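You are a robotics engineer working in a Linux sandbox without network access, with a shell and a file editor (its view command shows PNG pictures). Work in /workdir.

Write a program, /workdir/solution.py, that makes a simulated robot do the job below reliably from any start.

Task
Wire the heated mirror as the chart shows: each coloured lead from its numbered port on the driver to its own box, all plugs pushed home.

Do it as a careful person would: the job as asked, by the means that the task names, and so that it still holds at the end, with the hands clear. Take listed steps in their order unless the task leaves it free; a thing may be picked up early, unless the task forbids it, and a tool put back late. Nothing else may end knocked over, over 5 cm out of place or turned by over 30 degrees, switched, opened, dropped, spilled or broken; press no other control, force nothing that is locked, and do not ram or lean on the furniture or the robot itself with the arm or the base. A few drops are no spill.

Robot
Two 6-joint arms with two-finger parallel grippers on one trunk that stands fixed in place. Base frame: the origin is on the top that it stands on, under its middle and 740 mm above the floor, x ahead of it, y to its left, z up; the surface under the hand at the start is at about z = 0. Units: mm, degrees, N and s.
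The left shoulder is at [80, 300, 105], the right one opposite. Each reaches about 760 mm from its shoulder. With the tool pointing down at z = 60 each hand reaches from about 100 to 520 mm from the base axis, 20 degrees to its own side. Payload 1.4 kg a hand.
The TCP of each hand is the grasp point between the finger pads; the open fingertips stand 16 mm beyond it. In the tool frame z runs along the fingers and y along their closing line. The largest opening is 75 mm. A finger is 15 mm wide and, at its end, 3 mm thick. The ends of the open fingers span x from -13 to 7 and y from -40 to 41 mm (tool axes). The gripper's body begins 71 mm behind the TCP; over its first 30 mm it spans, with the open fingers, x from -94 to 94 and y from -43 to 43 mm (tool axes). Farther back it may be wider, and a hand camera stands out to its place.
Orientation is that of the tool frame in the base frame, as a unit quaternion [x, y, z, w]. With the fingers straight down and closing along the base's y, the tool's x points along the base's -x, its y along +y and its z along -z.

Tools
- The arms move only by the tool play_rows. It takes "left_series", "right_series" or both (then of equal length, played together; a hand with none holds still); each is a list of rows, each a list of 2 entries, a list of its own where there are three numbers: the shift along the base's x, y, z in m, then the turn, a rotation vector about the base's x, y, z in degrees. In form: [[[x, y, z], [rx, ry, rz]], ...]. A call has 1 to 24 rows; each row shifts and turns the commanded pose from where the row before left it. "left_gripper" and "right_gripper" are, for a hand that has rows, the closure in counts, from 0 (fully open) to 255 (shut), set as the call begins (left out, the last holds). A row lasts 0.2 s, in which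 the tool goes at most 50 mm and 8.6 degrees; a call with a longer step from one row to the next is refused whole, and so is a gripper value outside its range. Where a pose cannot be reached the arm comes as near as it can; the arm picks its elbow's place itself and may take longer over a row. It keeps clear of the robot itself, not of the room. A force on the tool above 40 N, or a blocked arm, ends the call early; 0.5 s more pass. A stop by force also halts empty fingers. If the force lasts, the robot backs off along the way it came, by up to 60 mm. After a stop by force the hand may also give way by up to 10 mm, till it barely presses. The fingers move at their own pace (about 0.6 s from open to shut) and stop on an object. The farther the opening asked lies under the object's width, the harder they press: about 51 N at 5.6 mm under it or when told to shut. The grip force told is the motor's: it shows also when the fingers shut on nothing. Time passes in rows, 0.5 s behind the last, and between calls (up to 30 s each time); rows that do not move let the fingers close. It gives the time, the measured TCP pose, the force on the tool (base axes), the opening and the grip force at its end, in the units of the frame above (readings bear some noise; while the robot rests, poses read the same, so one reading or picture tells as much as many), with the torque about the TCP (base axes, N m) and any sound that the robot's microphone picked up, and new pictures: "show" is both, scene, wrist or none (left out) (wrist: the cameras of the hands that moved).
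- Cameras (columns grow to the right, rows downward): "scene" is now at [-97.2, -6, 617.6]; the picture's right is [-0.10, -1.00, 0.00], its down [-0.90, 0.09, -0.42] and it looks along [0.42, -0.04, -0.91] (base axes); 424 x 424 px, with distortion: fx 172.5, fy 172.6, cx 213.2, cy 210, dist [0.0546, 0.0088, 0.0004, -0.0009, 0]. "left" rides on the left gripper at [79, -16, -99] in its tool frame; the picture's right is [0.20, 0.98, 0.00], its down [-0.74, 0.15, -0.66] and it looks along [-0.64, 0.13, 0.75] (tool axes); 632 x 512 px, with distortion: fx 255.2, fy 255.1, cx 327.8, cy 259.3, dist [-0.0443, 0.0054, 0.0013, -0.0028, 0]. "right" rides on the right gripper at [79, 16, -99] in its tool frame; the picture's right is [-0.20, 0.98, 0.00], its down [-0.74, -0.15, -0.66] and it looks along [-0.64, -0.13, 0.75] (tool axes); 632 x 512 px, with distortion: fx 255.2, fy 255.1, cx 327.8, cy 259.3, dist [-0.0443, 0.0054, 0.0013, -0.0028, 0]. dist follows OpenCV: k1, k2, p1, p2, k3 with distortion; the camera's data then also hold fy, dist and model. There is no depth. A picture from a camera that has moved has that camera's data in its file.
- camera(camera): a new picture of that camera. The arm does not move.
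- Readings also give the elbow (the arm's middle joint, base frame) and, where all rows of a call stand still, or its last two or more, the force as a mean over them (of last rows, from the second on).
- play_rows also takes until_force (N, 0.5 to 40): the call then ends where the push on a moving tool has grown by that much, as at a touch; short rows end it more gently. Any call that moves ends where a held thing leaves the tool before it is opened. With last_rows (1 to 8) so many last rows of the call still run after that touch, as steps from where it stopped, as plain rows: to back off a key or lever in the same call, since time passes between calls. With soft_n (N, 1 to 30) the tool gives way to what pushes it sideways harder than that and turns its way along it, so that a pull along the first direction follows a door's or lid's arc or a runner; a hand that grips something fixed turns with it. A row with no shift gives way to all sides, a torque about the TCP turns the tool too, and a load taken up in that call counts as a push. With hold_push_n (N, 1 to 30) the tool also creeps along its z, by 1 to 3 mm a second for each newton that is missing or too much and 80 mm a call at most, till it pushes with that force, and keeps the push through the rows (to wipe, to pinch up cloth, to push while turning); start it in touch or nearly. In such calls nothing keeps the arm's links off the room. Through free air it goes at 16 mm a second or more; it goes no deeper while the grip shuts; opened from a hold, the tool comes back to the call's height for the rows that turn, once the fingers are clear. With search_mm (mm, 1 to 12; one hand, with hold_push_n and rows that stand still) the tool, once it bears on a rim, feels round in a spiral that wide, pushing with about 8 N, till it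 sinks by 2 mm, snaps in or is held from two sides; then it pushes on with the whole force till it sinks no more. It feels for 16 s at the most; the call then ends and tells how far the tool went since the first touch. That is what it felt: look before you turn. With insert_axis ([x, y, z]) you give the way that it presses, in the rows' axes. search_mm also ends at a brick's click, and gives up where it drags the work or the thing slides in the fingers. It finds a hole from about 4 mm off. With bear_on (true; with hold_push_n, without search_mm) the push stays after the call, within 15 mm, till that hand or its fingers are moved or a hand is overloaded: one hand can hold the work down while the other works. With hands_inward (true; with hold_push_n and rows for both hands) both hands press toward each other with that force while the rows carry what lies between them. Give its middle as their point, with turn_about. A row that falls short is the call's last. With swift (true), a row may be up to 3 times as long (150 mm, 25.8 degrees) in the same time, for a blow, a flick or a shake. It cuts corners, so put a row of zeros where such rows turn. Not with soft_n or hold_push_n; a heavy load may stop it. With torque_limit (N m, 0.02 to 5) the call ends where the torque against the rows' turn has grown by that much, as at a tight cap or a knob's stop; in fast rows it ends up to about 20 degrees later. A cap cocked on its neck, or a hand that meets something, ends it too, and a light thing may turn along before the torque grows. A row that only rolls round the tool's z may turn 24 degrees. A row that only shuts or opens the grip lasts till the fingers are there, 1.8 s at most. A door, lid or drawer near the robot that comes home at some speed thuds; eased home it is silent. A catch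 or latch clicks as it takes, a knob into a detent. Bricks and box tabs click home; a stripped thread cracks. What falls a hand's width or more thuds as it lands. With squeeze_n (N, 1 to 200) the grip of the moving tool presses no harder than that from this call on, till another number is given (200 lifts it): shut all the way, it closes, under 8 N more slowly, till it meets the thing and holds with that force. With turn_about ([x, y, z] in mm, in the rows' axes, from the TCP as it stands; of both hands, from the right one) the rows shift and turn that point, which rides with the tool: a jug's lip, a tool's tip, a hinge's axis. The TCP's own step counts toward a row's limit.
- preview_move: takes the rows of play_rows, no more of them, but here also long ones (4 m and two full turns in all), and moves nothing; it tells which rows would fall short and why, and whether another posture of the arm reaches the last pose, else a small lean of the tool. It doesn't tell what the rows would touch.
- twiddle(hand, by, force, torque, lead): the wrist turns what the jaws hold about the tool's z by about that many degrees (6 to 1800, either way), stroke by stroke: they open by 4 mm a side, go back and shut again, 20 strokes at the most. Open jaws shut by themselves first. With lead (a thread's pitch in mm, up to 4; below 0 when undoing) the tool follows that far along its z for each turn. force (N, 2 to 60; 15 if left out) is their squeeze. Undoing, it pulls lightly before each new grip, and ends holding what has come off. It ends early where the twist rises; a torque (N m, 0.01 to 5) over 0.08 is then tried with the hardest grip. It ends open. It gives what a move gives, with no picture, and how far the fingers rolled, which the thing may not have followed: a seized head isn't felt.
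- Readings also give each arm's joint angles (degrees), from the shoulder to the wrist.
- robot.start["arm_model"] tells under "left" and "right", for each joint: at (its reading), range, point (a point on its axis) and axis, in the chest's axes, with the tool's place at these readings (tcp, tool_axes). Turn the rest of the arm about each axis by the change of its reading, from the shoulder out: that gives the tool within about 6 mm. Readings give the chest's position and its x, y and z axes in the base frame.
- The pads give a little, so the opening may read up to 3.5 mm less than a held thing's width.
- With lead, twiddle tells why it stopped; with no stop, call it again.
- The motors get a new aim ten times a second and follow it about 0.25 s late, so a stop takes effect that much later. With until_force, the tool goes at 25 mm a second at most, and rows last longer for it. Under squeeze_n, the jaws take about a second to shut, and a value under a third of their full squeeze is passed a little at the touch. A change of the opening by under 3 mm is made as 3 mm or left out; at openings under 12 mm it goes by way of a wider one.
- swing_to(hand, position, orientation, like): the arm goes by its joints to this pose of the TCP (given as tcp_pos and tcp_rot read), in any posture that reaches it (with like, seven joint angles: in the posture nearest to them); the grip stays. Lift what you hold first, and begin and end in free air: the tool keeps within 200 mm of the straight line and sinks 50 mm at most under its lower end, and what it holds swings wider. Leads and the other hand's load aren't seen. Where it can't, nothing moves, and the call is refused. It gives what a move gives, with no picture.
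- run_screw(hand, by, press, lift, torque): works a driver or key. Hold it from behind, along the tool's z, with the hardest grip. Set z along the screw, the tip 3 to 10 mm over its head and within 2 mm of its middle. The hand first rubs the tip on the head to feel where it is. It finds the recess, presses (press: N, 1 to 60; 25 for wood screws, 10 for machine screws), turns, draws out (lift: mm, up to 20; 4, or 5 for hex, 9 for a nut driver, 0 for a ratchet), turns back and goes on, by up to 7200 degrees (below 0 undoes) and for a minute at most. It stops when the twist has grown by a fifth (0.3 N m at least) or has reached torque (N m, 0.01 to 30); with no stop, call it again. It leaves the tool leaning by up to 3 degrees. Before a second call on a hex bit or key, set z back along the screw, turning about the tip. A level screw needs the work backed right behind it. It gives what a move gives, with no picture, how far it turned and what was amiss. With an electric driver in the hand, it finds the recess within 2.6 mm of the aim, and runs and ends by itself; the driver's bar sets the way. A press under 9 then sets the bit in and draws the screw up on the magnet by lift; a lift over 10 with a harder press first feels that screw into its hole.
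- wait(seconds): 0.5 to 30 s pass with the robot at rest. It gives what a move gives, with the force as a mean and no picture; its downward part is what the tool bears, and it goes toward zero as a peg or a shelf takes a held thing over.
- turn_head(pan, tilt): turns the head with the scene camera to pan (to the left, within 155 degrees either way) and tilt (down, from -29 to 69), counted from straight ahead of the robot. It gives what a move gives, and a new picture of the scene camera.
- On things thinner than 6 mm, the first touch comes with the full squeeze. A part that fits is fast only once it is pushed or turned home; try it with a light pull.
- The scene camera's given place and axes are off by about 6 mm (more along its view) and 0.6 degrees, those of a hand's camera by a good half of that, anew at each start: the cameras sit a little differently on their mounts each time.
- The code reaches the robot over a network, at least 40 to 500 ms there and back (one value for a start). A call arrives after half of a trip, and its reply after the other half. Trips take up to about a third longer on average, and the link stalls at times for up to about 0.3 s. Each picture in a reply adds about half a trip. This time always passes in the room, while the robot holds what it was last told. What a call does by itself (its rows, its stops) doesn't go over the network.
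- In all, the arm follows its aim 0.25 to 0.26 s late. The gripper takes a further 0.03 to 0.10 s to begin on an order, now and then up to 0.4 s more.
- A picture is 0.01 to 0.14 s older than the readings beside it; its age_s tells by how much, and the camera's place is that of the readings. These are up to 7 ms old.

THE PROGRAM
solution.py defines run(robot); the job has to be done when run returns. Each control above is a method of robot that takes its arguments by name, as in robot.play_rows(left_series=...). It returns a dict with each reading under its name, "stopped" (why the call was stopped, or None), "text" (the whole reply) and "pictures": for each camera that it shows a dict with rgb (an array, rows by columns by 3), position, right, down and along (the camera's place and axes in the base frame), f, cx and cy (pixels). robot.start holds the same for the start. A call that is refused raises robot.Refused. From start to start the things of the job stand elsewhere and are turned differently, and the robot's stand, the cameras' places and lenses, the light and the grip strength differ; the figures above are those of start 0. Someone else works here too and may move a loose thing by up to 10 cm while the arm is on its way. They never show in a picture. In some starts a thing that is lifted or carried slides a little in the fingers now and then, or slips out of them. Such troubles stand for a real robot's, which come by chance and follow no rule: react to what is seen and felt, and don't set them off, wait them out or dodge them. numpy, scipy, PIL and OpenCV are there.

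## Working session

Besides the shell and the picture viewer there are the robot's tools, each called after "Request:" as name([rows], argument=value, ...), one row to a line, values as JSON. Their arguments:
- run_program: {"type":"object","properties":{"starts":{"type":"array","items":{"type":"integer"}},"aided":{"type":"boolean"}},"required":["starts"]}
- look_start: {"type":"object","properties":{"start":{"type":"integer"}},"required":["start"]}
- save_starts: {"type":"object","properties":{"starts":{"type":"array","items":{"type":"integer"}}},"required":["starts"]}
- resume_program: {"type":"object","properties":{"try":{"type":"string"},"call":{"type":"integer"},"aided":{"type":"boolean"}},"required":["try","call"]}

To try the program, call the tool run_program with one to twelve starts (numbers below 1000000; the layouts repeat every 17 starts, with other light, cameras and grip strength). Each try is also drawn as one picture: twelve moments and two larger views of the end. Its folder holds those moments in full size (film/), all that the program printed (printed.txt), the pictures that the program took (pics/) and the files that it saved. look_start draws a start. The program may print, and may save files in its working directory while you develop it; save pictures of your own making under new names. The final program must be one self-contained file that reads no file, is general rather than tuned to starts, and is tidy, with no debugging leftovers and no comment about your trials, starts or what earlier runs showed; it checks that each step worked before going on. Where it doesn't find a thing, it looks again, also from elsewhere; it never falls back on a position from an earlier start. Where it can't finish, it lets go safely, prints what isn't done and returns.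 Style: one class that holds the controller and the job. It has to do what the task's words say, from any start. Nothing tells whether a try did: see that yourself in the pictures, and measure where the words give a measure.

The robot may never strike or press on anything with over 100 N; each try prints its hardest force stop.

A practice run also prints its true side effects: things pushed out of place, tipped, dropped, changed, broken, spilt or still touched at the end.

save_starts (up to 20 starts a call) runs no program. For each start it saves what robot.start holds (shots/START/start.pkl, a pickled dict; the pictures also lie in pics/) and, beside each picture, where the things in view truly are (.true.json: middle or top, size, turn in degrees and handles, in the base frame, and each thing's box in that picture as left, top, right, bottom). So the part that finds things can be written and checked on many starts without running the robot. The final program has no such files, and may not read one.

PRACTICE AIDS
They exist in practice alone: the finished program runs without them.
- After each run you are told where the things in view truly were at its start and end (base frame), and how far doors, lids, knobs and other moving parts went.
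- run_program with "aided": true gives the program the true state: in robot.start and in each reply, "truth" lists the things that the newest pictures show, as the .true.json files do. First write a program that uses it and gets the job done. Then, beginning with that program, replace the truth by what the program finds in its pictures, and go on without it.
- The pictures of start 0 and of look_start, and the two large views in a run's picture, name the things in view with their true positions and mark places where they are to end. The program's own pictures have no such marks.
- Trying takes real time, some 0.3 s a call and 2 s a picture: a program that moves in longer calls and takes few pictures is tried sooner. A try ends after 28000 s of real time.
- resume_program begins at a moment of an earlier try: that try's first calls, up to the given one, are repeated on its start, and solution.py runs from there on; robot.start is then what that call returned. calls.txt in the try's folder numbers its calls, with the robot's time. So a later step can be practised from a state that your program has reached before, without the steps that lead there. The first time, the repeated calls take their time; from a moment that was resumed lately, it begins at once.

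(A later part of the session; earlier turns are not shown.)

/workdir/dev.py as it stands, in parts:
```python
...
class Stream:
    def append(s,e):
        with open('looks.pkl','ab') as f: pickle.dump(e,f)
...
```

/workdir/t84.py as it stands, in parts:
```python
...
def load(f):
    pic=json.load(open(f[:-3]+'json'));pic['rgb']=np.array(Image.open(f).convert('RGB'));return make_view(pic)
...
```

```bash
cd /workdir && sed -n 830,1227p part_b.py
```

```text
        self.carried.add(self.held.colour)
        self.park(OTHER[hand])
        first, last = self.eased(hand, self.tool(hand), CARRY_Z), self.eased(hand, self.holding(goal))
        start = moved(inv(self.mirror), first[:3, 3])
        lane = -25 if self.held.colour in self.seated.values() else 5
        points = [start] + [(lane, np.copysign(y, start[1]), CARRY_Z) for y in (210, 110) if abs(start[1]) > y + 25]
        points = moved(self.mirror, points + [(*np.clip(moved(goal, (-50, 0, 0))[:2], (-60, -100), (0, 100)), CARRY_Z)])
        lengths = np.cumsum(norm(np.diff(points, axis=0), axis=1))
        joints, way = joints_for(hand, np.array([first, last])), [first]
        for point, share in zip(points[1:], np.minimum(1.3 * lengths / lengths[-1], 1)):
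            pose = tool_pose(hand, (1 - share) * joints[0] + share * joints[1])
            pose = turned(z=heading_of(point - base) - heading_of(pose[:3, 3] - base)) @ pose
            way.append(self.eased(hand, frame(pose[:3, :3], point)))
        free = (room_in(self.joints(hand, np.array(way))).min() > -5
                and self.within_reach({hand: self.sketch(hand, way + [last], 18)}))
        if not self.haul(hand, way + [last] if free else self.arch(hand, last)):
            self.fumbles['snag'] = FUMBLES_ALLOWED if self.gap(hand) > 10.5 else 0
            self.release(hand)
            self.go(hand, self.eased(hand, self.tool(hand), 220))
            raise Setback(f'the {hand} hand was held back, as by a cord')

    def lay(self):
        """Lays the held plug on the glass, coming in along its pin so that the cord trails."""
        hand, spot = self.held.hand, self.held.move.spot
        self.carry(spot @ shifted(-20, 0, 50))
        self.watch()
        self.go(hand, self.eased(hand, self.holding(spot @ shifted(-12, 0, 10))), pace=15.0)
        self.watch((0, 13))
        self.go(hand, self.eased(hand, self.holding(spot @ shifted(z=0.3))), pace=5.0)
        self.laid.append(spot)
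        self.release(hand)

    def put_down(self):
        """Lays the held plug on the glass, unless it sticks in a socket. Then it is left there."""
        held = self.held
        if self.gap(held.hand) < 10.5 or (held.socket and not self.withdraw(held.socket)):
            self.release(held.hand)
        else:
            self.park(OTHER[held.hand])
            if box_distance(moved(inv(self.mirror) @ self.held_plug(), [PIN_ROOT])) < 12:
                self.slide(-12, 6.0)
            self.lay()

    def cord_holds(self, colour, plug):
        """Where a plug's cord can be pinched, how far behind the plug that is, and what else is in the way there."""
        view = self.overlook(moved(plug, (-(130, 50, 90)[self.tows % 3], 0, 0)))
        lengths, holds = np.arange(40, 180, 10), []
        places = trace_cord(coloured_points(view, colour), plug, lengths)
        others = np.max([colour_mask(view, other) for other in COLOURS if other != colour], axis=0)
        others = cv2.dilate(cv2.erode(others, np.ones((3, 3))), np.ones((37, 37)))
        for before, place, after, length in zip(places, places[1:], places[2:], lengths[1:]):
            if min(norm(place - before), norm(after - place)) > 5 and norm(after - before) < 26:
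                pixel = project(view, moved(inv(view.camera), (*place, BOARD_Z)))
                pose = flat_pose(*place, self.grounds(view, pixel)[-1][0] + 2, heading_of(after - before))
                at_rim = self.on_glass(place, 16) and not self.on_glass(place, -30)
                holds.append(SimpleNamespace(pose=pose, length=length, crowded=sample(others, [pixel])[0] + at_rim / 2))
        return holds

    def plan_tow(self, colour, plug):
        """The best grip on a plug's cord, and the spot to bring it to so that the plug lands clear of other cords."""
        outward = np.sign(moved(inv(self.mirror), plug[:3, 3])[1])
        spots = np.array([flat_pose(x, outward * y, GLASS_Z + 7, -90 * outward)
                          for x in (-40, -20, 0) for y in range(-170, 51, 20)])
        others = np.any([self.cords[other] for other in COLOURS if other != colour], axis=0)
        laying = [self.grip_cost(grip, self.mirror @ spots) for grip in GRIPS]
        wanted, moves = (95, 70, 120)[self.tows % 3], []
        for hold in self.cord_holds(colour, plug):
            body = points_of(spots, [(x - hold.length, 0, 0) for x in (-20, 10, 40)])
            landing = (0.04 * shortfall(cell_distance(others, body), 60) + 0.05 * shortfall(box_distance(body), 50)
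                       + 0.002 * np.abs(outward * body[:, 1, 1] - 60))
            for grip, costs in zip(GRIPS, laying + landing):
                cost = self.grip_cost(grip, hold.pose) + 2 * hold.crowded + 0.02 * abs(hold.length - wanted)
                moves.append(SimpleNamespace(hand=grip.hand, grip=grip.pose, hold=hold.pose, length=hold.length,
                                             spot=spots[costs.argmin()], cost=cost + costs.min()))
        if not moves or np.isinf(cheapest(moves).cost):
            raise Setback(f'no hand can take the {colour} plug or its cord')
        return cheapest(moves)

    def tow(self, colour, plug):
        """Draws a plug that the hands cannot take to a free part of the glass, by a hold on its cord."""
        self.fumbles.clear()
        self.tows += 1
        move = self.plan_tow(colour, plug)
        goal = move.hold @ move.grip
        self.travel(move.hand, shifted(z=30) @ goal, closure=OPEN)
        for limit in BLOCKED_BEYOND:
            self.go(move.hand, goal, pace=8.0)
            if self.tool(move.hand)[2, 3] > goal[2, 3] + limit:
                self.release(move.hand)
                raise Setback(f'something keeps the fingers from the {colour} cord')
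        self.work_fingers(move.hand, SHUT)
        if self.gap(move.hand) > 5.5:
            self.release(move.hand)
            raise Setback(f'the fingers closed on more than the {colour} cord')
        self.held = SimpleNamespace(hand=move.hand, colour=colour, move=move, pose=inv(move.grip), socket=None)
        self.slacken()
        self.carry(move.spot @ shifted(-50, 0, 45))
        self.go(move.hand, self.holding(move.spot), pace=12.0)
        self.release(move.hand)
        self.last_seen[colour] = moved(self.mirror @ move.spot, (-move.length, 0, 0))

    # ---- plugging in

    def tip_before(self, name):
        """Where the held pin's tip is, counted from the mouth of this socket."""
        plug = inv(self.mirror @ socket_pose(name)) @ self.held_plug()
        return moved(plug, (BODY[0] + PIN_LENGTH[self.held.colour], 0, 0))

    def bring_before(self, name):
        """Carries the held plug to a little before its socket. False if it is not held well enough to go on."""
        held = self.held
        before = seat_of(name) @ shifted(-PIN_LENGTH[held.colour] - 24, 0, AIM_ABOVE) @ turned(x=held.move.lean)
        self.carry(shifted(z=40) @ before)
        if not (self.watch() and held.secure):
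            return False
        for distance in (0, 9):
            self.go(held.hand, self.holding(before @ shifted(distance)), pace=12.0)
            self.watch((0, 13))
        return held.secure

    def line_up(self, name, aside):
        """Brings the pin's tip up to the hole along its axis. The joints stick and slip, so it looks at each step."""
        hand, axes, aim = self.held.hand, (self.mirror @ socket_pose(name))[:3, :3], (0, aside, AIM_ABOVE)
        tip, lead, seen = self.tip_before(name) - aim, np.zeros(3), False
        for tolerance in (0.7, 0.8, 0.9, 1.0, 1.1, 1.3, 1.6, 2.0, 2.4, 2.8):
            away = max(2.5, -0.45 * tip[0]) if norm(tip[1:]) < 2.5 or tip[0] < -6 else 6.0
            self.go(hand, shifted(*axes @ ((-away, 0, 0) - tip)) @ self.tool(hand), pace=4.0)
            seen, tip = self.watch((0, 13)) or seen, self.tip_before(name) - aim
            lead += (-away, 0, 0) - tip
            if not self.held.secure or norm(lead) > 18:
                break
            if seen and tip[0] > -5 and norm(tip[1:]) < tolerance:
                return True
        self.go(hand, shifted(*-axes @ lead) @ self.tool(hand), pace=4.0)
        return False

    def push_from(self, tool, name, force):
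        """The push into a socket from this pose of the tool that holds the plug."""
        hand = self.held.hand
        joints = self.joints(hand, tool)
        axis = (tool_pose(hand, joints) @ inv(tool) @ self.mirror @ socket_pose(name))[:3, 0]
        return SimpleNamespace(hand=hand, joints=joints, point=moved(self.held.pose, PIN_ROOT), force=force * axis)

    def brace(self, name):
        """Sets the free hand's shut fingers on the glass where they can hold the mirror against the push."""
        other = OTHER[self.held.hand]
        tool = self.holding(seat_of(name) @ shifted(-5) @ turned(x=self.held.move.lean))
        braces = self.braces(other, name)
        for margin, force in ((12, FIRM_PUSH), (4, FIRM_PUSH), (4, 23)):
            brace = self.find_brace(braces, self.push_from(tool, name, force), margin, 12)
            if brace is not None:
                self.spent_braces.append(brace)
                on_mirror = inv(self.mirror) @ brace
                self.go(other, *self.way_to(other, brace)[:-1], closure=SHUT)
                self.look(other)
                self.go(other, self.mirror @ shifted(z=-3) @ on_mirror, pace=8.0)
                return
        raise Setback('the free hand cannot hold the mirror')

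    def push(self, name, force, rocking):
        """One push along the pin, as near to this force as the arms have room for, let up again at once.

        False if they have no room.
        """
        hand, other, rows = self.held.hand, OTHER[self.held.hand], range(23)
        shares = np.interp(rows, (2, 9, 12, 19), (0, 1, 1, 0))
        touches = np.interp(rows, (0, 2, 20, 22), (0, 1, 1, 0))
        nods = rocking * np.interp(rows, (0, 2, 9, 12, 19, 21), (0, -1, -1, 1, 1, 0))
        for less, rock in product((0, 2, 4, 6, 8), (1, 0)):
            push = self.push_from(self.tool(hand), name, force - less)
            paths = {hand: push_aims(push, shares, rock * nods),
                     other: brace_aims(push, self.read_joints(other), shares, touches)}
            series = {side + '_series': rows_along(path) for side, path in paths.items()}
            if (norm(list(series.values()), axis=-1) < (0.049, 8.5)).all() and self.within_reach(paths):
                short = re.search(r'out of reach.*?row (\d+)', self.call('play_rows', **series)['text'])
                if short and not self.state['stopped']:
                    self.call('play_rows', **{side + '_series': rows_along(path[int(short[1])::-1])
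                                              for side, path in paths.items()})
                return True
        return False

    def drive_home(self, name, forces, rocking):
        """Pushes ever harder till the plug snaps, and once more, as it snaps before it is quite home.

        Gives up if the pin has missed the hole.
        """
        for force in forces:
            while not self.push(name, force, rocking if force > 20 else 0):
                if len(self.spent_braces) > 2:
                    raise Setback('the arms have no room to push')
                self.brace(name)
            stopped = self.state['stopped']
            if 'snap' not in self.sounds:
                self.watch((13, 39))
            if 'snap' in self.sounds and not stopped:
                self.push(name, max(force, LAST_PUSH), -rocking)
            if 'snap' in self.sounds or stopped or self.tip_before(name)[0] < 2 or not self.held.secure:
                break
        return 'snap' in self.sounds

    def withdraw(self, name):
        """Pulls lightly on the plug. Tells whether it came away; if not, the pull is let up again."""
        def place():
            return moved(inv(self.mirror @ socket_pose(name)), self.tool(self.held.hand)[:3, 3])[0]

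        start, depth = place(), np.clip(self.tip_before(name)[0], -3, PIN_LENGTH[self.held.colour])
        pulls = [max(depth, 0) + 15] + [10] * int(depth < 3)
        for pull in pulls:
            self.slide(-pull, 4.0)
            if self.watch((0, 13, 39)) and start - place() > depth + 5:
                self.held.socket = None
                return True
        self.slide(sum(pulls) - (start - place()), 4.0)
        return False

    def note_miss(self, name, depth):
        """The pin has met the box's face when it seemed this deep in. That tells how far from the camera it is held."""
        held = self.held
        slope = (inv(self.mirror @ socket_pose(name)) @ self.tool(held.hand) @ held.taken)[0, :3] @ held.sight
        change = np.clip(-depth * slope / (slope ** 2 + 0.05), -8, 8) * (1.0 if depth < 2 else 0.5)
        held.felt += change
        held.pose = held.taken @ shifted(*change * held.sight) @ inv(held.taken) @ held.pose

    def insert(self, name):
        """Takes the held plug to its socket and pushes it home. If that fails, it is still held.

        One that has snapped in before but stands out a little is just pressed again.
        """
        hand, colour, move = self.held.hand, self.held.colour, self.held.move
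        if not (self.held.socket or self.bring_before(name)):
            return False
        self.brace(name)
        self.sounds = ''
        if self.held.socket and name in self.snapped:
            self.drive_home(name, TRIES[1][1], ROCKING)
            return True
        for count, (aside, forces) in enumerate(TRIES):
            if not self.held.socket:
                if not self.line_up(name, aside):
                    return False
                self.held.socket = name
                self.slide(4 - self.tip_before(name)[0], 2.0)
            if self.drive_home(name, forces, ROCKING * (-1) ** count):
                return True
            depth = self.tip_before(name)[0]
            if self.withdraw(name):
                self.note_miss(name, depth)
                self.sounds = ''
            else:
                self.let_go(hand)
                self.grasp(colour, self.hanging_in(name, move.lean), move, name)
        return False

    # ---- the job itself

    def fetch(self, colour, name):
        """Finds a loose plug of a lead and takes it with the grip that suits it best. Tells whether it is held."""
        found = self.seek(colour)
        if found is None:
            self.tow(colour, self.cord_end(colour))
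            return False
        plug = found.pose
        if colour not in self.carried:
            self.origins[colour] = plug
        if not self.on_glass(plug[:3, 3]):
            self.gone_for[colour].append(plug[:2, 3])
        self.last_seen[colour] = plug[:3, 3]
        move, sightings = cheapest(self.plan(colour, plug, name)), [plug]
        while np.isfinite(move.cost) and sum(self.fumbles.values()) < FUMBLES_ALLOWED:
            self.fumbles[move.index] += 1
            expected, (view, plug) = plug, self.hover(colour, plug, move, found.sight)
            if plug is None:
                return False
            unturned = expected[:3, 0] @ plug[:3, 0] > 0.8
            sightings = sightings + [plug] if unturned else [plug]
            moves = self.plan(colour, steadied(view, sightings), name)
            move = moves[move.index]
            if unturned and move.cost < cheapest(moves).cost + 1.2 * sum(self.fumbles.values()):
                return self.take(colour, sightings, move)
            move = cheapest(moves)
        self.tow(colour, plug)
        return False

    def resume(self, colour, name):
        """Goes back to the plug that was left part way in a socket."""
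        move = cheapest(self.plan(colour, self.hanging_in(name), name))
        if np.isinf(move.cost):
            raise Setback(f'no hand can push the plug in {name}')
        self.fumbles[move.index] += 1
        before = shifted(z=50) @ self.hanging_in(name, move.lean) @ shifted(-35)
        self.travel(move.hand, before @ move.grip, closure=OPEN)
        if not self.look_at_mirror(move.hand).registered:
            return False
        above = shifted(z=20) @ self.hanging_in(name, move.lean) @ move.grip
        self.go(move.hand, self.eased(move.hand, shifted(z=20) @ above), self.eased(move.hand, above), pace=20.0)
        self.look(move.hand, (0, 13))
        self.grasp(colour, self.hanging_in(name, move.lean), move, name)
        return True

    def advance(self, colour, name):
        """Moves a plug of a lead a step on: into its socket, or to where a better grip can take it."""
        self.spent_braces = []
        self.weigh_endings(name)
        if not (self.resume if name in self.hanging else self.fetch)(colour, name):
            return
        move = self.held.move
        self.fumbles.clear()
        self.failures[name, move.index] += move.ends
        if move.ends and self.held.secure and self.insert(name):
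            self.held, self.laid, self.seated[name] = None, [], colour
            self.snapped.add(name)
            self.expect_other_end(colour, name)
            self.release(move.hand)
        else:
            self.put_down()

    def expect_other_end(self, colour, name):
        """The lead's other plug has stayed where the lead lay, or has been drawn along as far as the cord needs."""
        tail = moved(self.mirror @ seat_of(name), (-50, 0, 0))
        way = self.origins[colour][:3, 3] - tail
        self.last_seen[colour] = tail + way * min(1.0, (CORD_LENGTH - 20) / norm(way))

    def recover(self):
        """Puts down what is held and takes both hands away, as far as each of these steps is possible."""
        for step in (lambda: self.held and self.put_down(), lambda: self.held and self.release(self.held.hand),
                     lambda: self.park('left'), lambda: self.park('right'), lambda: self.park('left')):
            try:
                step()
            except Setback as setback:
                print(f'Setback: {setback}')

    def wire(self, colour):
        """Plugs in a lead, first at the driver, then at its box."""
        setbacks = 0
        for _ in range(16):
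            names = [name for name in self.wiring[colour] if name not in self.seated]
            if not names or setbacks > 5 or self.state['time'] > TIME_ALLOWED:
                return
            try:
                self.advance(colour, names[0])
            except (Setback, ValueError) as setback:
                print(f'Setback: {setback}')
                setbacks += 1
                self.recover()

    def looks_home(self, name):
        """Whether the plug in this socket is home. If one picture does not show that, it is seen from elsewhere too."""
        depths = []
        for offset in ((0, 0, 0), (-45, 25, 0), (-45, -25, 0)):
            view = self.overlook(moved(self.mirror @ seat_of(name), offset))
            depths += [self.depth_in(view, self.seated[name], name)] if view.registered else []
            measured = [depth for depth in depths if depth is not None]
            if measured and np.median(measured) < HOME_WITHIN:
                return True
        return not depths

    def inspect(self):
        """Looks at each plug that was pushed home. One that is no longer so counts as loose again."""
        for name in sorted(self.seated, key=lambda name: SOCKETS[name][1]):
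            if not self.looks_home(name):
                self.last_seen[self.seated.pop(name)] = (self.mirror @ seat_of(name))[:3, 3]
                self.hanging[name] = 2.0

    def survey(self):
        """Finds the chart, the mirror and the leads. The nearest leads come first, so none is drawn across another."""
        self.find_wiring()
        scene = self.find_mirror()
        self.last_seen = {colour: place for colour in COLOURS for place in spot_plugs(scene, colour, self.mirror)[:1]}
        distances = {}
        for colour in sorted(COLOURS, key=lambda colour: self.last_seen.get(colour, (0, 0))[1]):
            try:
                found = self.seek(colour)
            except Setback as setback:
                print(f'Setback: {setback}')
                continue
            if found:
                self.last_seen[colour] = found.pose[:3, 3]
                distances[colour] = norm(self.last_seen[colour] - self.mirror[:3, 3])
        self.order.sort(key=lambda colour: distances.get(colour, np.inf))

    def work(self):
        """Plugs in all leads and inspects them, and again while a plug is not home."""
        for _ in range(6):
            for colour in self.order:
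                self.wire(colour)
            self.inspect()
            if len(self.seated) == len(SOCKETS) or self.state['time'] > TIME_ALLOWED:
                return

    def run(self):
        try:
            self.survey()
            self.work()
        except (Setback, ValueError) as setback:
            print(f'Given up: {setback}')
        self.recover()
        missing = [name for name in SOCKETS if name not in self.seated]
        print(f'Not done: no plug is home in {", ".join(missing)}.' if missing else 'All plugs are home.')
```

```bash
cd /workdir && head -5 runs/048_start252/calls.txt | cut -c1-250; cat > cs.py <<'E'
import sys,re
L=[l.rstrip() for l in open(f'runs/{sys.argv[1]}/calls.txt')]
a,b=int(sys.argv[2]),int(sys.argv[3])
for l in L[a:b]: print(l[:int(sys.argv[4]) if len(sys.argv)>4 else 120])
E
ls runs/048_start252/pics | head -8; cat t81.py
```

```text
1 3.6 s play_rows
2 7.5 s play_rows
3 9.2 s turn_head
4 11.8 s turn_head
5 14.3 s turn_head
000_left.json
000_left.png
000_right.json
000_right.png
000_scene.json
000_scene.png
004_scene.json
004_scene.png
# t81.py run first last step cols : contact sheet of the hand pictures of an unaided try
import sys,glob,re,cv2,numpy as np
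run,a,b,step,cols=sys.argv[1],*map(int,sys.argv[2:6]);w=1800//cols
num=lambda f:int(re.findall(r'(\d+)_\w+\.png',f)[0])
F=[f for f in sorted(glob.glob('runs/%s/pics/*.png'%run),key=num) if a<=num(f)<=b and 'scene' not in f][::step]
ims=[]
for f in F:
    im=cv2.resize(cv2.imread(f)[:380,20:612],(w,int(w*380/592)),interpolation=cv2.INTER_AREA);cv2.putText(im,f.split('/')[-1][:-4],(4,16),0,.55,(255,0,255),2);ims.append(im)
ims+=[np.zeros_like(ims[0])]*(-len(ims)%cols)
cv2.imwrite('v/a.png',np.vstack([np.hstack(ims[i:i+cols]) for i in range(0,len(ims),cols)]));print(len(F))
```

```bash
cd /workdir && cat > cs.py <<'E'
import sys,re,glob,json,numpy as np
run=sys.argv[1];a,b=int(sys.argv[2]),int(sys.argv[3])
L=[l.split() for l in open(f'runs/{run}/calls.txt')]
P={}
for f in glob.glob(f'runs/{run}/pics/*.json'):
    m=re.findall(r'(\d+)_(\w+)\.json',f)
    if m: P[int(m[0][0])]=(m[0][1],f)
out=[];last=None;n=0;pt=0
for l in L:
    k,t,name=int(l[0]),float(l[1]),l[3]
    if a<=k<=b:
        s={'play_rows':'p','preview_move':'v','turn_head':'H','camera':'c'}.get(name,name)
        if t-pt>12: s='[%ds]'%(t-pt)+s
        if name=='camera' and k in P:
            d=json.load(open(P[k][1]));s+='%d%s@%ds(%d,%d,%d)\n'%(k,P[k][0][0],t,*d['position'])
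        out.append(s)
    pt=t
print(''.join(out))
E
cat runs/048_start252/pics/004_scene.json | head -30 | tr -d '\n '; echo; ls runs/048_start252/pics | sed -n 9,30p | tr '\n' ' '; python cs.py 048_start252 0 1400 | tr '\n' ' ' | fold -w 4000
```

```text
{"position":[-88.1,-0.1,625.9],"right":[-0.0014,-1.0,0.0],"down":[-0.8486,0.0012,-0.5291],"along":[0.5291,-0.0007,-0.8486],"f":159.8,"cx":213.2,"cy":210.0,"fy":159.9,"dist":[0.0546,0.0088,0.0004,-0.0009,0],"model":"radial","age_s":0.032}
005_scene.json 005_scene.png 006_scene.json 006_scene.png 010_left.json 010_left.png 012_left.json 012_left.png 018_right.json 018_right.png 019_right.json 019_right.png 022_scene.json 022_scene.png 025_right.json 025_right.png 027_right.json 027_right.png 030_right.json 030_right.png 032_right.json 032_right.png ppHHHppccpppccpHpc18r@58s(218,-247,233) pcpc22s@65s(-88,0,625) pcpcpcpc30r@81s(183,-190,245) pppcppc37r@106s(338,-115,221) pppcppcppcppc50r@146s(310,-384,236) ppcpHpcpcppcpc64l@184s(263,199,238) pcpc68r@192s(314,-509,221) pcpc72l@199s(213,206,239) pc74s@204s(-88,0,625) pppc78l@217s(217,172,238) ppcpppcpc87r@244s(181,-190,244) pHpcpcpcpcppcpcpcpcpcpc110l@296s(154,82,239) pc112l@300s(321,192,235) pppc116l@314s(322,195,239) ppcpppc123l@336s(332,164,232) ppc126r@345s(280,-171,243) ppc129r@353s(281,-257,240) pHpc133r@364s(177,-265,243) pc135r@368s(376,-208,223) ppc138r@379s(339,-114,222) pc140r@382s(392,-320,215) pcpcpcpc148r@397s(304,-387,238) pcpppcppcpppcppc164l@448s(214,260,236) ppcppcppcppc176r@483s(174,-264,242) ppcpvvvvvvvpcpHpcpc195l@521s(151,75,239) ppc198r@533s(184,-383,239) pcpc202l@540s(261,197,239) pcpcpc208l@551s(139,210,235) pcpppcppcpppcpppcpcpcpcpcpc235r@629s(277,-179,237) ppvppppppppppcpcppppc256r@663s(304,-381,236) pcpc260l@681s(152,82,236) pcpvpppppppcpcpcvppcppcpcpcpvpvppppppvvvpc302r@763s(312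,-121,114) pHpcppcpppcpppcpcpcppvpppppppppcHcpcppppppcpcpcpcpvpppppcpcppppc366l@919s(251,174,127) pcpcpcpvppppppc381l@951s(198,-197,192) pc383l@954s(189,-203,149) pcvppcppc392r@974s(140,-200,194) pc394r@977s(145,-193,155) pc396r@979s(142,-197,134) pcpvpvppppppvvvvvvvpcpcpcpcppvpppppppppc436l@1060s(227,-200,190) pcppppc443r@1073s(264,-346,109) pc445r@1083s(263,-346,110) pcpcpvpppppppcpcpcvppc467r@1123s(163,-589,185) ppcpcpcpcpcpvpvppppppvvvvpc494r@1174s(300,-270,167) pc496r@1186s(295,-257,140) ppcpcpcpcpcppvpppppppppc520r@1233s(245,-126,112) pc522r@1236s(245,-128,111) ppppcpcpcpcpvppppppppppppcpc550r@1291s(264,-398,165) ppppcpcpcpcpcpvppppppppppcpcppppc583r@1361s(331,-151,146) pc585r@1369s(330,-145,128) ppppvppppppppcpcpcpcpcpcpcpvpppppppcpcppppvppppppppppppppppppcpcpcpc653r@1525s(245,-186,245) pvppppcpcppppcpppcpcpcpvppppppcHcpcpppppppcpppcpc702r@1648s(258,-212,243) pc704r@1651s(200,-188,166) pvppppcpcpppppppcpppcpc727l@1711s(235,-168,181) pc729l@1714s(235,-170,137) pc731l@1716s(235,-171,114) pcpcpvppppc742l@1730s(183,-56,167) pc744l@1734s(193,-57,133) ppppppcpppcpcpcpcpvpppc767l@1795s(182,-112,148) pc769l@1798s(191,-109,119) pppppppcpppcHcpcpcpcpcpcpvpppppppppcpcppppvpppppppcpppcpcpcpcpcpcpvpppppppvvvvvvvvpcpHpcpcppcpcpcpcpcpcpcpppc878r@2059s(243,-183,245) ppcpppc885l@2082s(203,-160,100) ppcppc891l@2100s(205,-163,89) ppcppcppcppcpcpppppvpppppppppppppc925r@2187s(180,-194,243) pHpc929r@2198s(375,-205,223) pc931r@2202s(335,-116,223) ppcpcpcpc940r@2223s(304,-386,238) pcpc944l@2231s(151,79,239) pcpppc950l@2248s(254,200,242) ppcpppc957l@2272s(138,207,238) ppc960r@2281s(213,-516,235) ppc963l@2290s(251,306,243) ppcppcppcppcpcpcpcpHpc985r@2355s(239,-166,240) pc987s@2364s(-88,0,625) pc989l@2373s(219,263,239) pc991l@2376s(215,236,241) pHpcpcppc1000r@2401s(174,-266,245) pc1002r@2405s(376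,-205,220) pc1004r@2408s(336,-117,222) pc1006r@2412s(387,-314,223) pcpc1010l@2420s(264,74,235) pcpppcppcpppc1023l@2461s(255,196,245) ppc1026r@2470s(314,-509,223) ppc1029l@2479s(136,206,240) ppcppcppc1038l@2506s(200,204,189) ppcpcpppppvpppppppppppppc1063r@2566s(284,-252,242) pHpc1067r@2578s(176,-266,243) pc1069r@2582s(378,-207,224) ppcpcpcpcpc1080r@2607s(305,-384,240) pcpc1084l@2615s(150,76,241) pppcppcpppcppcppcppcppcppcppcpcpcpHpcpcppcpcpcpcpc1134r@2757s(271,-172,236) pc1136r@2761s(282,-252,239) pc1138r@2765s(184,-190,248) pppc1142r@2779s(375,-208,222) ppcpppcppcppcppcppcppcppcpc1169l@2863s(137,206,239) pcpcpHpcpcppc1182s@2902s(-88,0,625) pc1184l@2905s(219,262,239) pc1186l@2909s(215,233,238) pcpcpcpcpppcppc1201r@2949s(392,-320,218) pppc1205l@2961s(267,76,229) ppc1208r@2971s(307,-381,238) ppcppcppcppcppcppcppcppc1232l@3038s(243,248,205) ppc1235l@3051s(155,242,150) pppppvppppppppppppc1254r@3094s(378,-208,223) pHpc1258r@3105s(389,-315,219) pcppcpc1265r@3123s(305,-384,240) pcpc1269l@3130s(146,79,236) pcpcpc1275l@3142s(255,199,237) pppcppcpppcppcppcppcppcppcppcpcppcpcpcpcpcp 
```

```bash
cd /workdir && export OMP_NUM_THREADS=1 && ls runs/048_start252/pics | grep png | sed -n 1,70p | tr '\n' ' '; python t81.py 048_start252 10 130 2 5; sed -n 395,731p part_a.py
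```

```text
000_left.png 000_right.png 000_scene.png 004_scene.png 005_scene.png 006_scene.png 010_left.png 012_left.png 018_right.png 019_right.png 022_scene.png 025_right.png 027_right.png 030_right.png 032_right.png 035_right.png 037_right.png 040_right.png 046_left.png 050_right.png 056_left.png 060_right.png 064_left.png 068_right.png 072_left.png 074_scene.png 076_left.png 078_left.png 082_right.png 084_right.png 087_right.png 089_right.png 092_right.png 094_right.png 096_right.png 1000_right.png 1002_right.png 1004_right.png 1006_right.png 1010_left.png 1013_right.png 1017_left.png 101_left.png 1020_right.png 1023_left.png 1026_right.png 1029_left.png 1033_right.png 1036_left.png 1038_left.png 1040_left.png 1042_left.png 1044_scene.png 1046_left.png 1048_left.png 1050_left.png 1052_left.png 1054_scene.png 1056_left.png 1058_left.png 105_right.png 1061_right.png 1063_right.png 1065_right.png 1067_right.png 1069_right.png 1071_right.png 1073_right.png 1077_left.png 1080_right.png 19
    rows = []
    for side in (1, -1):
        points = (FINGER_OUTLINE + [0, gap / 2, 0]) * [1, side, 1]
        risings = [(-1, -side, 0.3)] * 3 + [(0, 0, 1)] + [(0, side, 0.2)] * 4
        for start, end, rising, count in zip(points, points[1:], risings, (10, 10, 5, 3, 3, 8, 6, 10)):
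            rows += edge_samples(start, end, rising, 0, count)
    image, doubt = 0.7 * np.log(view.rgb.max(2) + 10), np.array([7, 7, 7, 0.35, 0.35, 0.35])
    fits = [fit_outline(view, image, np.array(rows), shifted(*offset) @ guess, (9, 6, 4, 3, 2), doubt, guess)
            for offset in product((-5, 0, 5), (-5, 0, 5), range(-18, 19, 6))]
    return max(fits, key=lambda fit: fit.good)


# ---------------------------------------------------------------- the mirror

def mirror_markings():
    """The pad's border and traces, the holes and the glass's rim. Channel 0 is brightness, 1 is orangeness."""
    near, far, half = PAD
    z, w = GLASS_Z, TRACE_WIDTH / 2
    rows = edge_samples((far, -half, z), (far, half, z), (-1, 0, 0), 0, 30)
    rows += edge_samples((near, -half, z), (near, half, z), (1, 0, 0), 0, 30)
    for side in (1, -1):
        rows += edge_samples((near, side * half, z), (far, side * half, z), (0, -side, 0), 0, 26)
        rim_x, rim_y = side * GLASS_HALF[0], side * GLASS_HALF[1]
        rows += edge_samples((rim_x, -190, z), (rim_x, 190, z), (side, 0, 0), 1, 20)
        rows += edge_samples((-130, rim_y, z + 2), (130, rim_y, z + 2), (0, side, 0), 1, 14)
        for index in range(9):
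            x = TRACE_FIRST - index * TRACE_PITCH
            rows += edge_samples((x + side * w, -82, z), (x + side * w, 82, z), (-side, 0, 0), 1, 12)
            y = TRACE_TURN * (1 if index % 2 else -1) + side * w
            if index < 8:
                rows += edge_samples((x - 3, y, z), (x - TRACE_PITCH + 3, y, z), (0, -side, 0), 1, 2)
    for name, (_, _, _, radius) in SOCKETS.items():
        pose = socket_pose(name)
        for angle in np.arange(8) * np.pi / 4:
            out = pose[:3, :3] @ [0, np.cos(angle), np.sin(angle)]
            rows.append([*(pose[:3, 3] + radius * out), *np.cross(pose[:3, 0], out), *out, 0])
    return np.array(rows)


MARKINGS = mirror_markings()
BOX_SOLIDS = [ConvexHull(box_corners(low + 1.2, high - 1.2)).equations for low, high in BOXES]


def box_solids(pose):
    """The mirror's boxes, if it is at this pose."""
    return [faces @ inv(pose) for faces in BOX_SOLIDS]


def mirror_outline(view, pose):
    """The mirror's edges but for those that its boxes, the grippers or the leads cover."""
    eye = inv(pose)[:3, 3]
    boxes = np.concatenate([rounded_box_outline(low - [0, 0, 8], high, 3.0, eye, 12) for low, high in BOXES])
    outline = np.r_[MARKINGS, boxes[boxes[:, 2] > GLASS_Z + 3]]
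    points = moved(pose, outline[:, :3])
    leads = cv2.dilate(np.max([colour_mask(view, colour) for colour in COLOURS], axis=0), np.ones((5, 5)))
    return outline[~hidden(BOX_SOLIDS, outline[:, :3], eye) & ~hidden(view.blinds, points, np.zeros(3))
                   & (sample(leads, project(view, points)) < 0.5)]


def mirror_image(view):
    red, blue = view.rgb[..., 0], view.rgb[..., 2]
    return np.dstack([np.log(view.rgb.mean(2) + 4), 2.5 * (red - blue) / (red + blue + 8)])


def fit_mirror(view, guess, spread):
    """Fits the mirror's pose in the camera's frame, sought up to spread mm round the guess; if far, also askew."""
    image, outline, doubt = mirror_image(view), mirror_outline(view, guess), np.array([25, 25, 15, 5, 5, 5])
    offsets = np.arange(-spread, spread + 0.1, 6.5)
    starts = [guess @ shifted(x, y) for x in offsets for y in offsets if x or y]
    if spread > 20:
        trials = np.random.default_rng(0).normal(0, (3, 3, 3, 12, 12, 12), (450, 6))
        starts += [turned(*trial[:3]) @ shifted(*trial[3:]) @ guess for trial in trials]
    rough = [fit_outline(view, image, outline[::2], start, (8, 5, 3), doubt) for start in starts]
    starts = [guess] + [fit.pose for fit in sorted(rough, key=lambda fit: -fit.good)[:3]]
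    fits = [fit_outline(view, image, outline, start, (6, 4, 3, 2), doubt) for start in starts]
    pose = max(fits, key=lambda fit: fit.good).pose
    return fit_outline(view, image, mirror_outline(view, pose), pose, (2, 1.5), doubt)


def spot_mirror(view):
    """The mirror's rough pose in the base frame, from a wide picture, and how well it matches, up to 1."""
    step = 5.0
    x, y = np.meshgrid(np.arange(-150, 760, step), np.arange(-760, 760, step), indexing='ij')
    rgb = sample(view.rgb, project(view, moved(inv(view.pose), np.dstack([x, y, np.full_like(x, GLASS_Z + 5)]))), 90)
    wood = np.clip((rgb[..., 0] - rgb[..., 2]) / (0.25 * (rgb[..., 0] + rgb[..., 2])), 0, 1)
    light = rgb.mean(2) / np.median(rgb.mean(2)[wood > 0.7])
    seen = np.dstack([wood, np.clip(light, 0.6, 1.3) * (1 - wood) + wood]).astype(np.float32)
    offsets = np.arange(-280, 281, step)
    grid = np.dstack([*np.meshgrid(offsets, offsets, indexing='ij'), np.zeros((len(offsets),) * 2)])
    best = (0.0, None)
    for heading in range(-60, 61, 3):
        u, v, _ = np.moveaxis(moved(turned(z=-heading), grid), -1, 0)
        glass = (np.abs(u) < GLASS_HALF[0]) & (np.abs(v) < GLASS_HALF[1])
        white = (u > PAD[0]) & (u < PAD[1]) & (np.abs(v) < PAD[2])
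        for low, high in BOXES:
            white |= (u > low[0]) & (u < high[0] + 20) & (v > low[1]) & (v < high[1])
        near = (np.abs(u) < GLASS_HALF[0] + 30) & (np.abs(v) < GLASS_HALF[1] + 30)
        template = np.dstack([~glass, np.where(white, 1.3, np.where(glass, 0.6, 1.0))]).astype(np.float32)
        template = (template - template[near].mean(0)) * near[..., None]
        match = cv2.matchTemplate(seen, template, cv2.TM_CCORR) / (template ** 2).sum()
        _, score, _, (column, row) = cv2.minMaxLoc(match)
        if score > best[0]:
            best = (score, np.array([x[row, 0] + 280, y[0, column] + 280, heading]))
    return best[1], best[0]


# ---------------------------------------------------------------- plugs

BODY_CORNERS = box_corners(0.4 - BODY, BODY - 0.4)
ROUND = np.array([[0, np.cos(angle), np.sin(angle)] for angle in np.arange(8) * np.pi / 4])


def taper(start, end, start_radius, end_radius):
    return np.r_[ROUND * start_radius + [start, 0, 0], ROUND * end_radius + [end, 0, 0]]


TAIL = taper(-BODY[0], -BODY[0] - 20, 3.6, 1.9)


def covered(view, pose, solid, pixels, margin):
    """Which pixels lie within margin of a convex solid's picture."""
    hull = cv2.convexHull(project(view, moved(pose, solid)).astype(np.float32))
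    return np.array([cv2.pointPolygonTest(hull, (float(u), float(v)), True) > -margin for u, v in pixels], bool)


def plug_outline(view, pose, colour):
    """The silhouette of a plug's body but for what its tail, its pin or the gripper covers."""
    outline = rounded_box_outline(0.45 - BODY, BODY - 0.45, 1.2, inv(pose)[:3, 3], 1.5)
    pixels = project(view, moved(pose, outline[:, :3]))
    unseen = covered(view, pose, TAIL, pixels, 1.0) | hidden(view.blinds, moved(pose, outline[:, :3]), np.zeros(3))
    if inv(pose)[0, 3] > BODY[0]:
        unseen |= covered(view, pose, taper(BODY[0], BODY[0] + PIN_LENGTH[colour], 2.7, 2.7), pixels, 1.0)
    return outline[~unseen]


def fit_plug(view, colour, guess, doubt, reaches=(5, 4, 3, 2, 1.5)):
    """Fits a plug's pose in the camera's frame."""
    strength = colour_strength(view, colour)
    level = np.median(sample(strength, project(view, moved(guess, BODY_CORNERS * 0.4))))
    image = 0.4 * np.minimum(strength / max(level, 12), 1.5)
    doubt = np.array(doubt, float)
    rough = fit_outline(view, image, plug_outline(view, guess, colour), guess, reaches[:-2], doubt).pose
    return fit_outline(view, image, plug_outline(view, rough, colour), rough, reaches[-2:], doubt, guess)


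def plug_likeness(view, colour, pose, slack):
    """How well a plug's shape at this pose matches the colour mask, and the best shift of it in pixels."""
    solids = [project(view, moved(pose, solid)) for solid in (BODY_CORNERS, TAIL)]
    pin = project(view, moved(pose, taper(BODY[0] + 2, BODY[0] + 12, 3, 3)))
    low = np.floor(np.concatenate(solids + [pin]).min(0)) - 4
    size = (np.ceil(np.concatenate(solids + [pin]).max(0)) + 4 - low).astype(int)
    if size.max() > 260:
        return -1.0, np.zeros(2)

    def drawn(points):
        corners = cv2.convexHull(np.round((points - low) * 8).astype(np.int32))
        return cv2.fillConvexPoly(np.zeros(size[::-1], np.uint8), corners, 255, cv2.LINE_8, 3) > 0

    body, tail = drawn(solids[0]), drawn(solids[1])
    shape = body | tail
    rim = (cv2.dilate(body.astype(np.uint8), np.ones((7, 7))) > 0) | drawn(pin)
    template = (shape - 0.6 * (rim & ~shape)).astype(np.float32)
    patch = cv2.warpAffine(colour_mask(view, colour), np.array([[1, 0, slack - low[0]], [0, 1, slack - low[1]]]),
                           tuple(int(side) + 2 * slack for side in size))
    match = cv2.matchTemplate(patch, template, cv2.TM_CCORR)
    _, best, _, place = cv2.minMaxLoc(match)
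    return (2 * best - shape.sum()) / body.sum(), np.array(place) - slack


def height_of(pose):
    """How high the middle of a plug that is turned like this lies above the ground."""
    return 1.3 + (BODY - 1.3) @ np.abs(pose[2, :3])


def resting(view, pose, ground):
    """A plug's pose, moved along the line of sight till the plug rests on the ground."""
    eye, height = view.camera[:3, 3], ground + height_of(pose)
    return frame(pose[:3, :3], eye + (pose[:3, 3] - eye) * (height - eye[2]) / (pose[2, 3] - eye[2]))


def steadied(view, sightings):
    """The last sighting of a lying plug, with the pitch that all of them agree on. Most plugs lie flat."""
    plug, pitch = sightings[-1], np.median([pitch_of(pose) for pose in sightings])
    change = pitch ** 3 / (pitch ** 2 + 20) - pitch_of(plug)
    return resting(view, plug @ turned(y=change), plug[2, 3] - height_of(plug))


def fit_lying(view, colour, guess, ground, doubt):
    """Fits a plug that rests on the ground, maybe tipped or rolled by its cord. Poses are in the base frame."""
    plugs = []
    for roll in (0, 30, -30):
        pose = unrolled(guess) @ turned(x=roll)
        for _ in range(3):
            pose = resting(view, pose if roll else unrolled(pose), ground)
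            fit = fit_plug(view, colour, inv(view.camera) @ pose, (8, 8, doubt, 15 if roll else 2, 6, 15))
            pose = view.camera @ fit.pose
        plugs.append(SimpleNamespace(pose=unrolled(resting(view, pose, ground) if roll else pose),
                                     share=fit.share - (0.05 if roll else 0),
                                     likeness=plug_likeness(view, colour, fit.pose, 1)[0]))
        if plugs[0].share > 0.75 and plugs[0].likeness > 0.5:
            break
    return max(plugs, key=lambda plug: plug.share + plug.likeness)


def find_plugs(view, colour, grounds):
    """The plugs of a colour that lie in view, best first.

    grounds(view, pixel) lists the heights of what may be under a plug there, each with how far it may be off.
    """
    camera, mask = view.camera, colour_mask(view, colour)
    depth = cv2.GaussianBlur(cv2.distanceTransform((mask > 0.5).astype(np.uint8), cv2.DIST_L2, 5), (0, 0), 1.0)
    rows, columns = np.nonzero((depth >= cv2.dilate(depth, np.ones((5, 5)))) & (depth > 1.8))
    if not len(rows):
        return []
    peaks = np.c_[columns, rows].astype(float)
    places = on_plane(view, camera, peaks, GLASS_Z + 4)
    distances = norm(places - camera[:3, 3], axis=1)
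    radii = depth[rows, columns] * moved(inv(camera), places)[:, 2] / view.f[0]
    order = [i for i in np.argsort(distances - 20 * radii) if 3.6 < radii[i] < 16 and distances[i] < 480]
    plugs, tried = [], []
    for index in order:
        if len(tried) >= 10 or any(norm(places[index] - other) < 12 for other in tried):
            continue
        tried.append(places[index])
        for ground, doubt in grounds(view, peaks[index]):
            place = on_plane(view, camera, peaks[index], ground + BODY[2])[0]
            slack = int(2 + 7 * view.f[0] / distances[index])
            tries = [(*plug_likeness(view, colour, inv(camera) @ flat_pose(*place, heading), slack), heading)
                     for heading in range(0, 360, 12)]
            likeness, offset, heading = max(tries, key=lambda item: item[0])
            if likeness > 0.05:
                place = on_plane(view, camera, peaks[index] + offset, ground + BODY[2])[0]
                plugs.append(fit_lying(view, colour, flat_pose(*place, heading), ground, doubt))
    plugs = sorted((plug for plug in plugs if plug.share > 0.5 and plug.likeness > 0.4),
                   key=lambda plug: -plug.share - plug.likeness)
    return [plug for index, plug in enumerate(plugs)
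            if not any(in_line(view, plug.pose, better.pose) for better in plugs[:index])]


def in_line(view, pose, other):
    """Whether two plugs' places are the same as seen from the camera."""
    eye = view.camera[:3, 3]
    return norm(np.cross(other[:3, 3] - eye, pose[:3, 3] - eye)) < 13 * norm(pose[:3, 3] - eye)


def crossing(sight, other):
    """Where two lines of sight, each an eye and a point, cross; None if they miss or run too nearly alike."""
    eyes, points = np.moveaxis([sight, other], 1, 0)
    ways = (points - eyes) / norm(points - eyes, axis=1, keepdims=True)
    ends = eyes + ways * np.linalg.lstsq(ways.T * (1, -1), eyes[1] - eyes[0], rcond=None)[0][:, None]
    return ends.mean(0) if ways[0] @ ways[1] < np.cos(np.radians(15)) and norm(ends[0] - ends[1]) < 3.5 else None


def coloured_points(view, colour):
    """Where the pixels of a lead's colour lie if they are on the ground."""
    pixels = np.argwhere(colour_mask(view, colour) > 0.35)[:, ::-1]
    return np.nan_to_num(on_plane(view, view.camera, pixels, BOARD_Z), nan=1e4)


def trace_cord(points, plug, lengths):
    """Places on a plug's cord at these lengths behind its middle, as far as the points of its colour show it."""
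    local = moved(inv(plug), points)
    points = points[(norm(local, axis=1) < max(lengths)) & (np.abs(local[:, :2]) > (28, 14)).any(1)]
    points = np.r_[[moved(plug, (-30, 0, 0))[:2]], 2 * np.unique(np.round(points[:, :2] / 2), axis=0)]
    tree = cKDTree(points)
    for gap in (12.0, 25.0, 45.0):
        along, before = dijkstra(tree.sparse_distance_matrix(tree, gap).tocsr(), indices=0, return_predecessors=True)
        path = [np.where(np.isfinite(along), along, 0).argmax()]
        if along[path[0]] > 0.53 * max(lengths):
            break
    while path[0]:
        path.insert(0, before[path[0]])
    lengths = [length - 30 for length in lengths if length - 30 < along[path[-1]]]
    places = np.array([np.interp(lengths, along[path], points[path, axis]) for axis in (0, 1)]).T
    return points[tree.query(places)[1]]


def spot_plugs(view, colour, mirror):
    """Rough places of small blobs of a colour near the mirror and the arms, from a wide picture, best first."""
    mask = colour_mask(view, colour)
    blobs = cv2.GaussianBlur(mask, (0, 0), 1.3) - 1.5 * cv2.GaussianBlur(mask, (0, 0), 6)
    rows, columns = np.nonzero((blobs >= cv2.dilate(blobs, np.ones((5, 5)))) & (blobs > 0.08))
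    order = np.argsort(-blobs[rows, columns])
    places = on_plane(view, view.pose, np.c_[columns, rows][order], 15) if len(order) else []
    return [place[:2] for place in places
            if -50 < place[0] < 470 and abs(place[1]) < 850 and norm(place - mirror[:3, 3]) < LEADS_WITHIN]


# ---------------------------------------------------------------- the chart
# It is drawn as a map of the mirror. Where the lines meet its labels, in port spacings to the right and down:

CHART_LABELS = {'LAMP A': (-3.8, 0), '1': (-1.5, 0), '2': (-0.5, 0), '3': (0.5, 0), '4': (1.5, 0), 'LAMP B': (3.8, 0),
                'HEATER': (-2.9, 4.3), 'SENSOR': (2.9, 4.3)}
LINE_TINTS = {'yellow': (0.24, -0.97), 'red': (1.0, 0.0), 'green': (-0.77, -0.64), 'blue': (-0.45, 0.89)}


def drawn_lines(view, colour):
    """The two end pixels of each thin line of a colour on a white ground, longest first."""
    ground = cv2.medianBlur(np.clip(view.rgb, 0, 255).astype(np.uint8), 11).astype(np.float32) + 1
    white = (ground.min(2) > 0.8 * ground.max(2)) & (ground.min(2) > 60)
    tint = cv2.GaussianBlur(np.log(view.rgb / ground), (0, 0), 0.7)
    tint, shade = tint[..., ::2] - tint[..., 1:2], -tint.min(2)
    amount = tint @ np.array(LINE_TINTS[colour])
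    drawn = (amount > 0.05) & (amount > 0.85 * norm(tint, axis=2)) & (shade > 0.08) & (amount > 0.25 * shade)
    points = np.argwhere(drawn & white)[:, ::-1]
    if len(points) < 12:
        return []
    tree = cKDTree(points)
    graph = tree.sparse_distance_matrix(tree, 9.0).tocsr()
    _, labels = connected_components(graph)
    lines = []
    for label in np.nonzero(np.bincount(labels) >= 20)[0]:
        ends = [np.argmax(labels == label)]
        for _ in range(2):
            lengths = np.where(labels == label, dijkstra(graph, indices=ends[-1]), 0)
            ends.append(lengths.argmax())
        lines.append((amount[points[labels == label, 1], points[labels == label, 0]].sum(), points[ends[1:]]))
    return [ends for _, ends in sorted(lines, key=lambda line: -line[0])[:5]]


def read_chart(view):
    """Each colour's port and box, or None if no four lines in the picture fit the chart's labels."""
    names = list(CHART_LABELS)
    anchors = np.c_[list(CHART_LABELS.values()), np.ones(8)]
    best, wiring = 0.22, None
    for lines in product(*(drawn_lines(view, colour) for colour in COLOURS)):
        rays = rays_of(view, view.pose, np.concatenate(lines))
        ends = -rays[:, 1:] / (rays @ [0.95, 0, -0.3])[:, None]
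        order = np.argsort(ends[:, 1])
        order = np.r_[sorted(order[:6], key=lambda i: ends[i, 0]), sorted(order[6:], key=lambda i: ends[i, 0])]
        mapping = np.linalg.lstsq(np.c_[ends[order], np.ones(8)], anchors, rcond=None)[0]
        miss = np.sqrt(((np.c_[ends[order], np.ones(8)] @ mapping - anchors) ** 2).sum(1).mean())
        joined = {colour: sorted(names[i] for i in np.nonzero(order // 2 == index)[0])
                  for index, colour in enumerate(COLOURS)}
        if miss < best and all(port.isdigit() and not box.isdigit() for port, box in joined.values()):
            best, wiring = miss, joined
    return wiring
```

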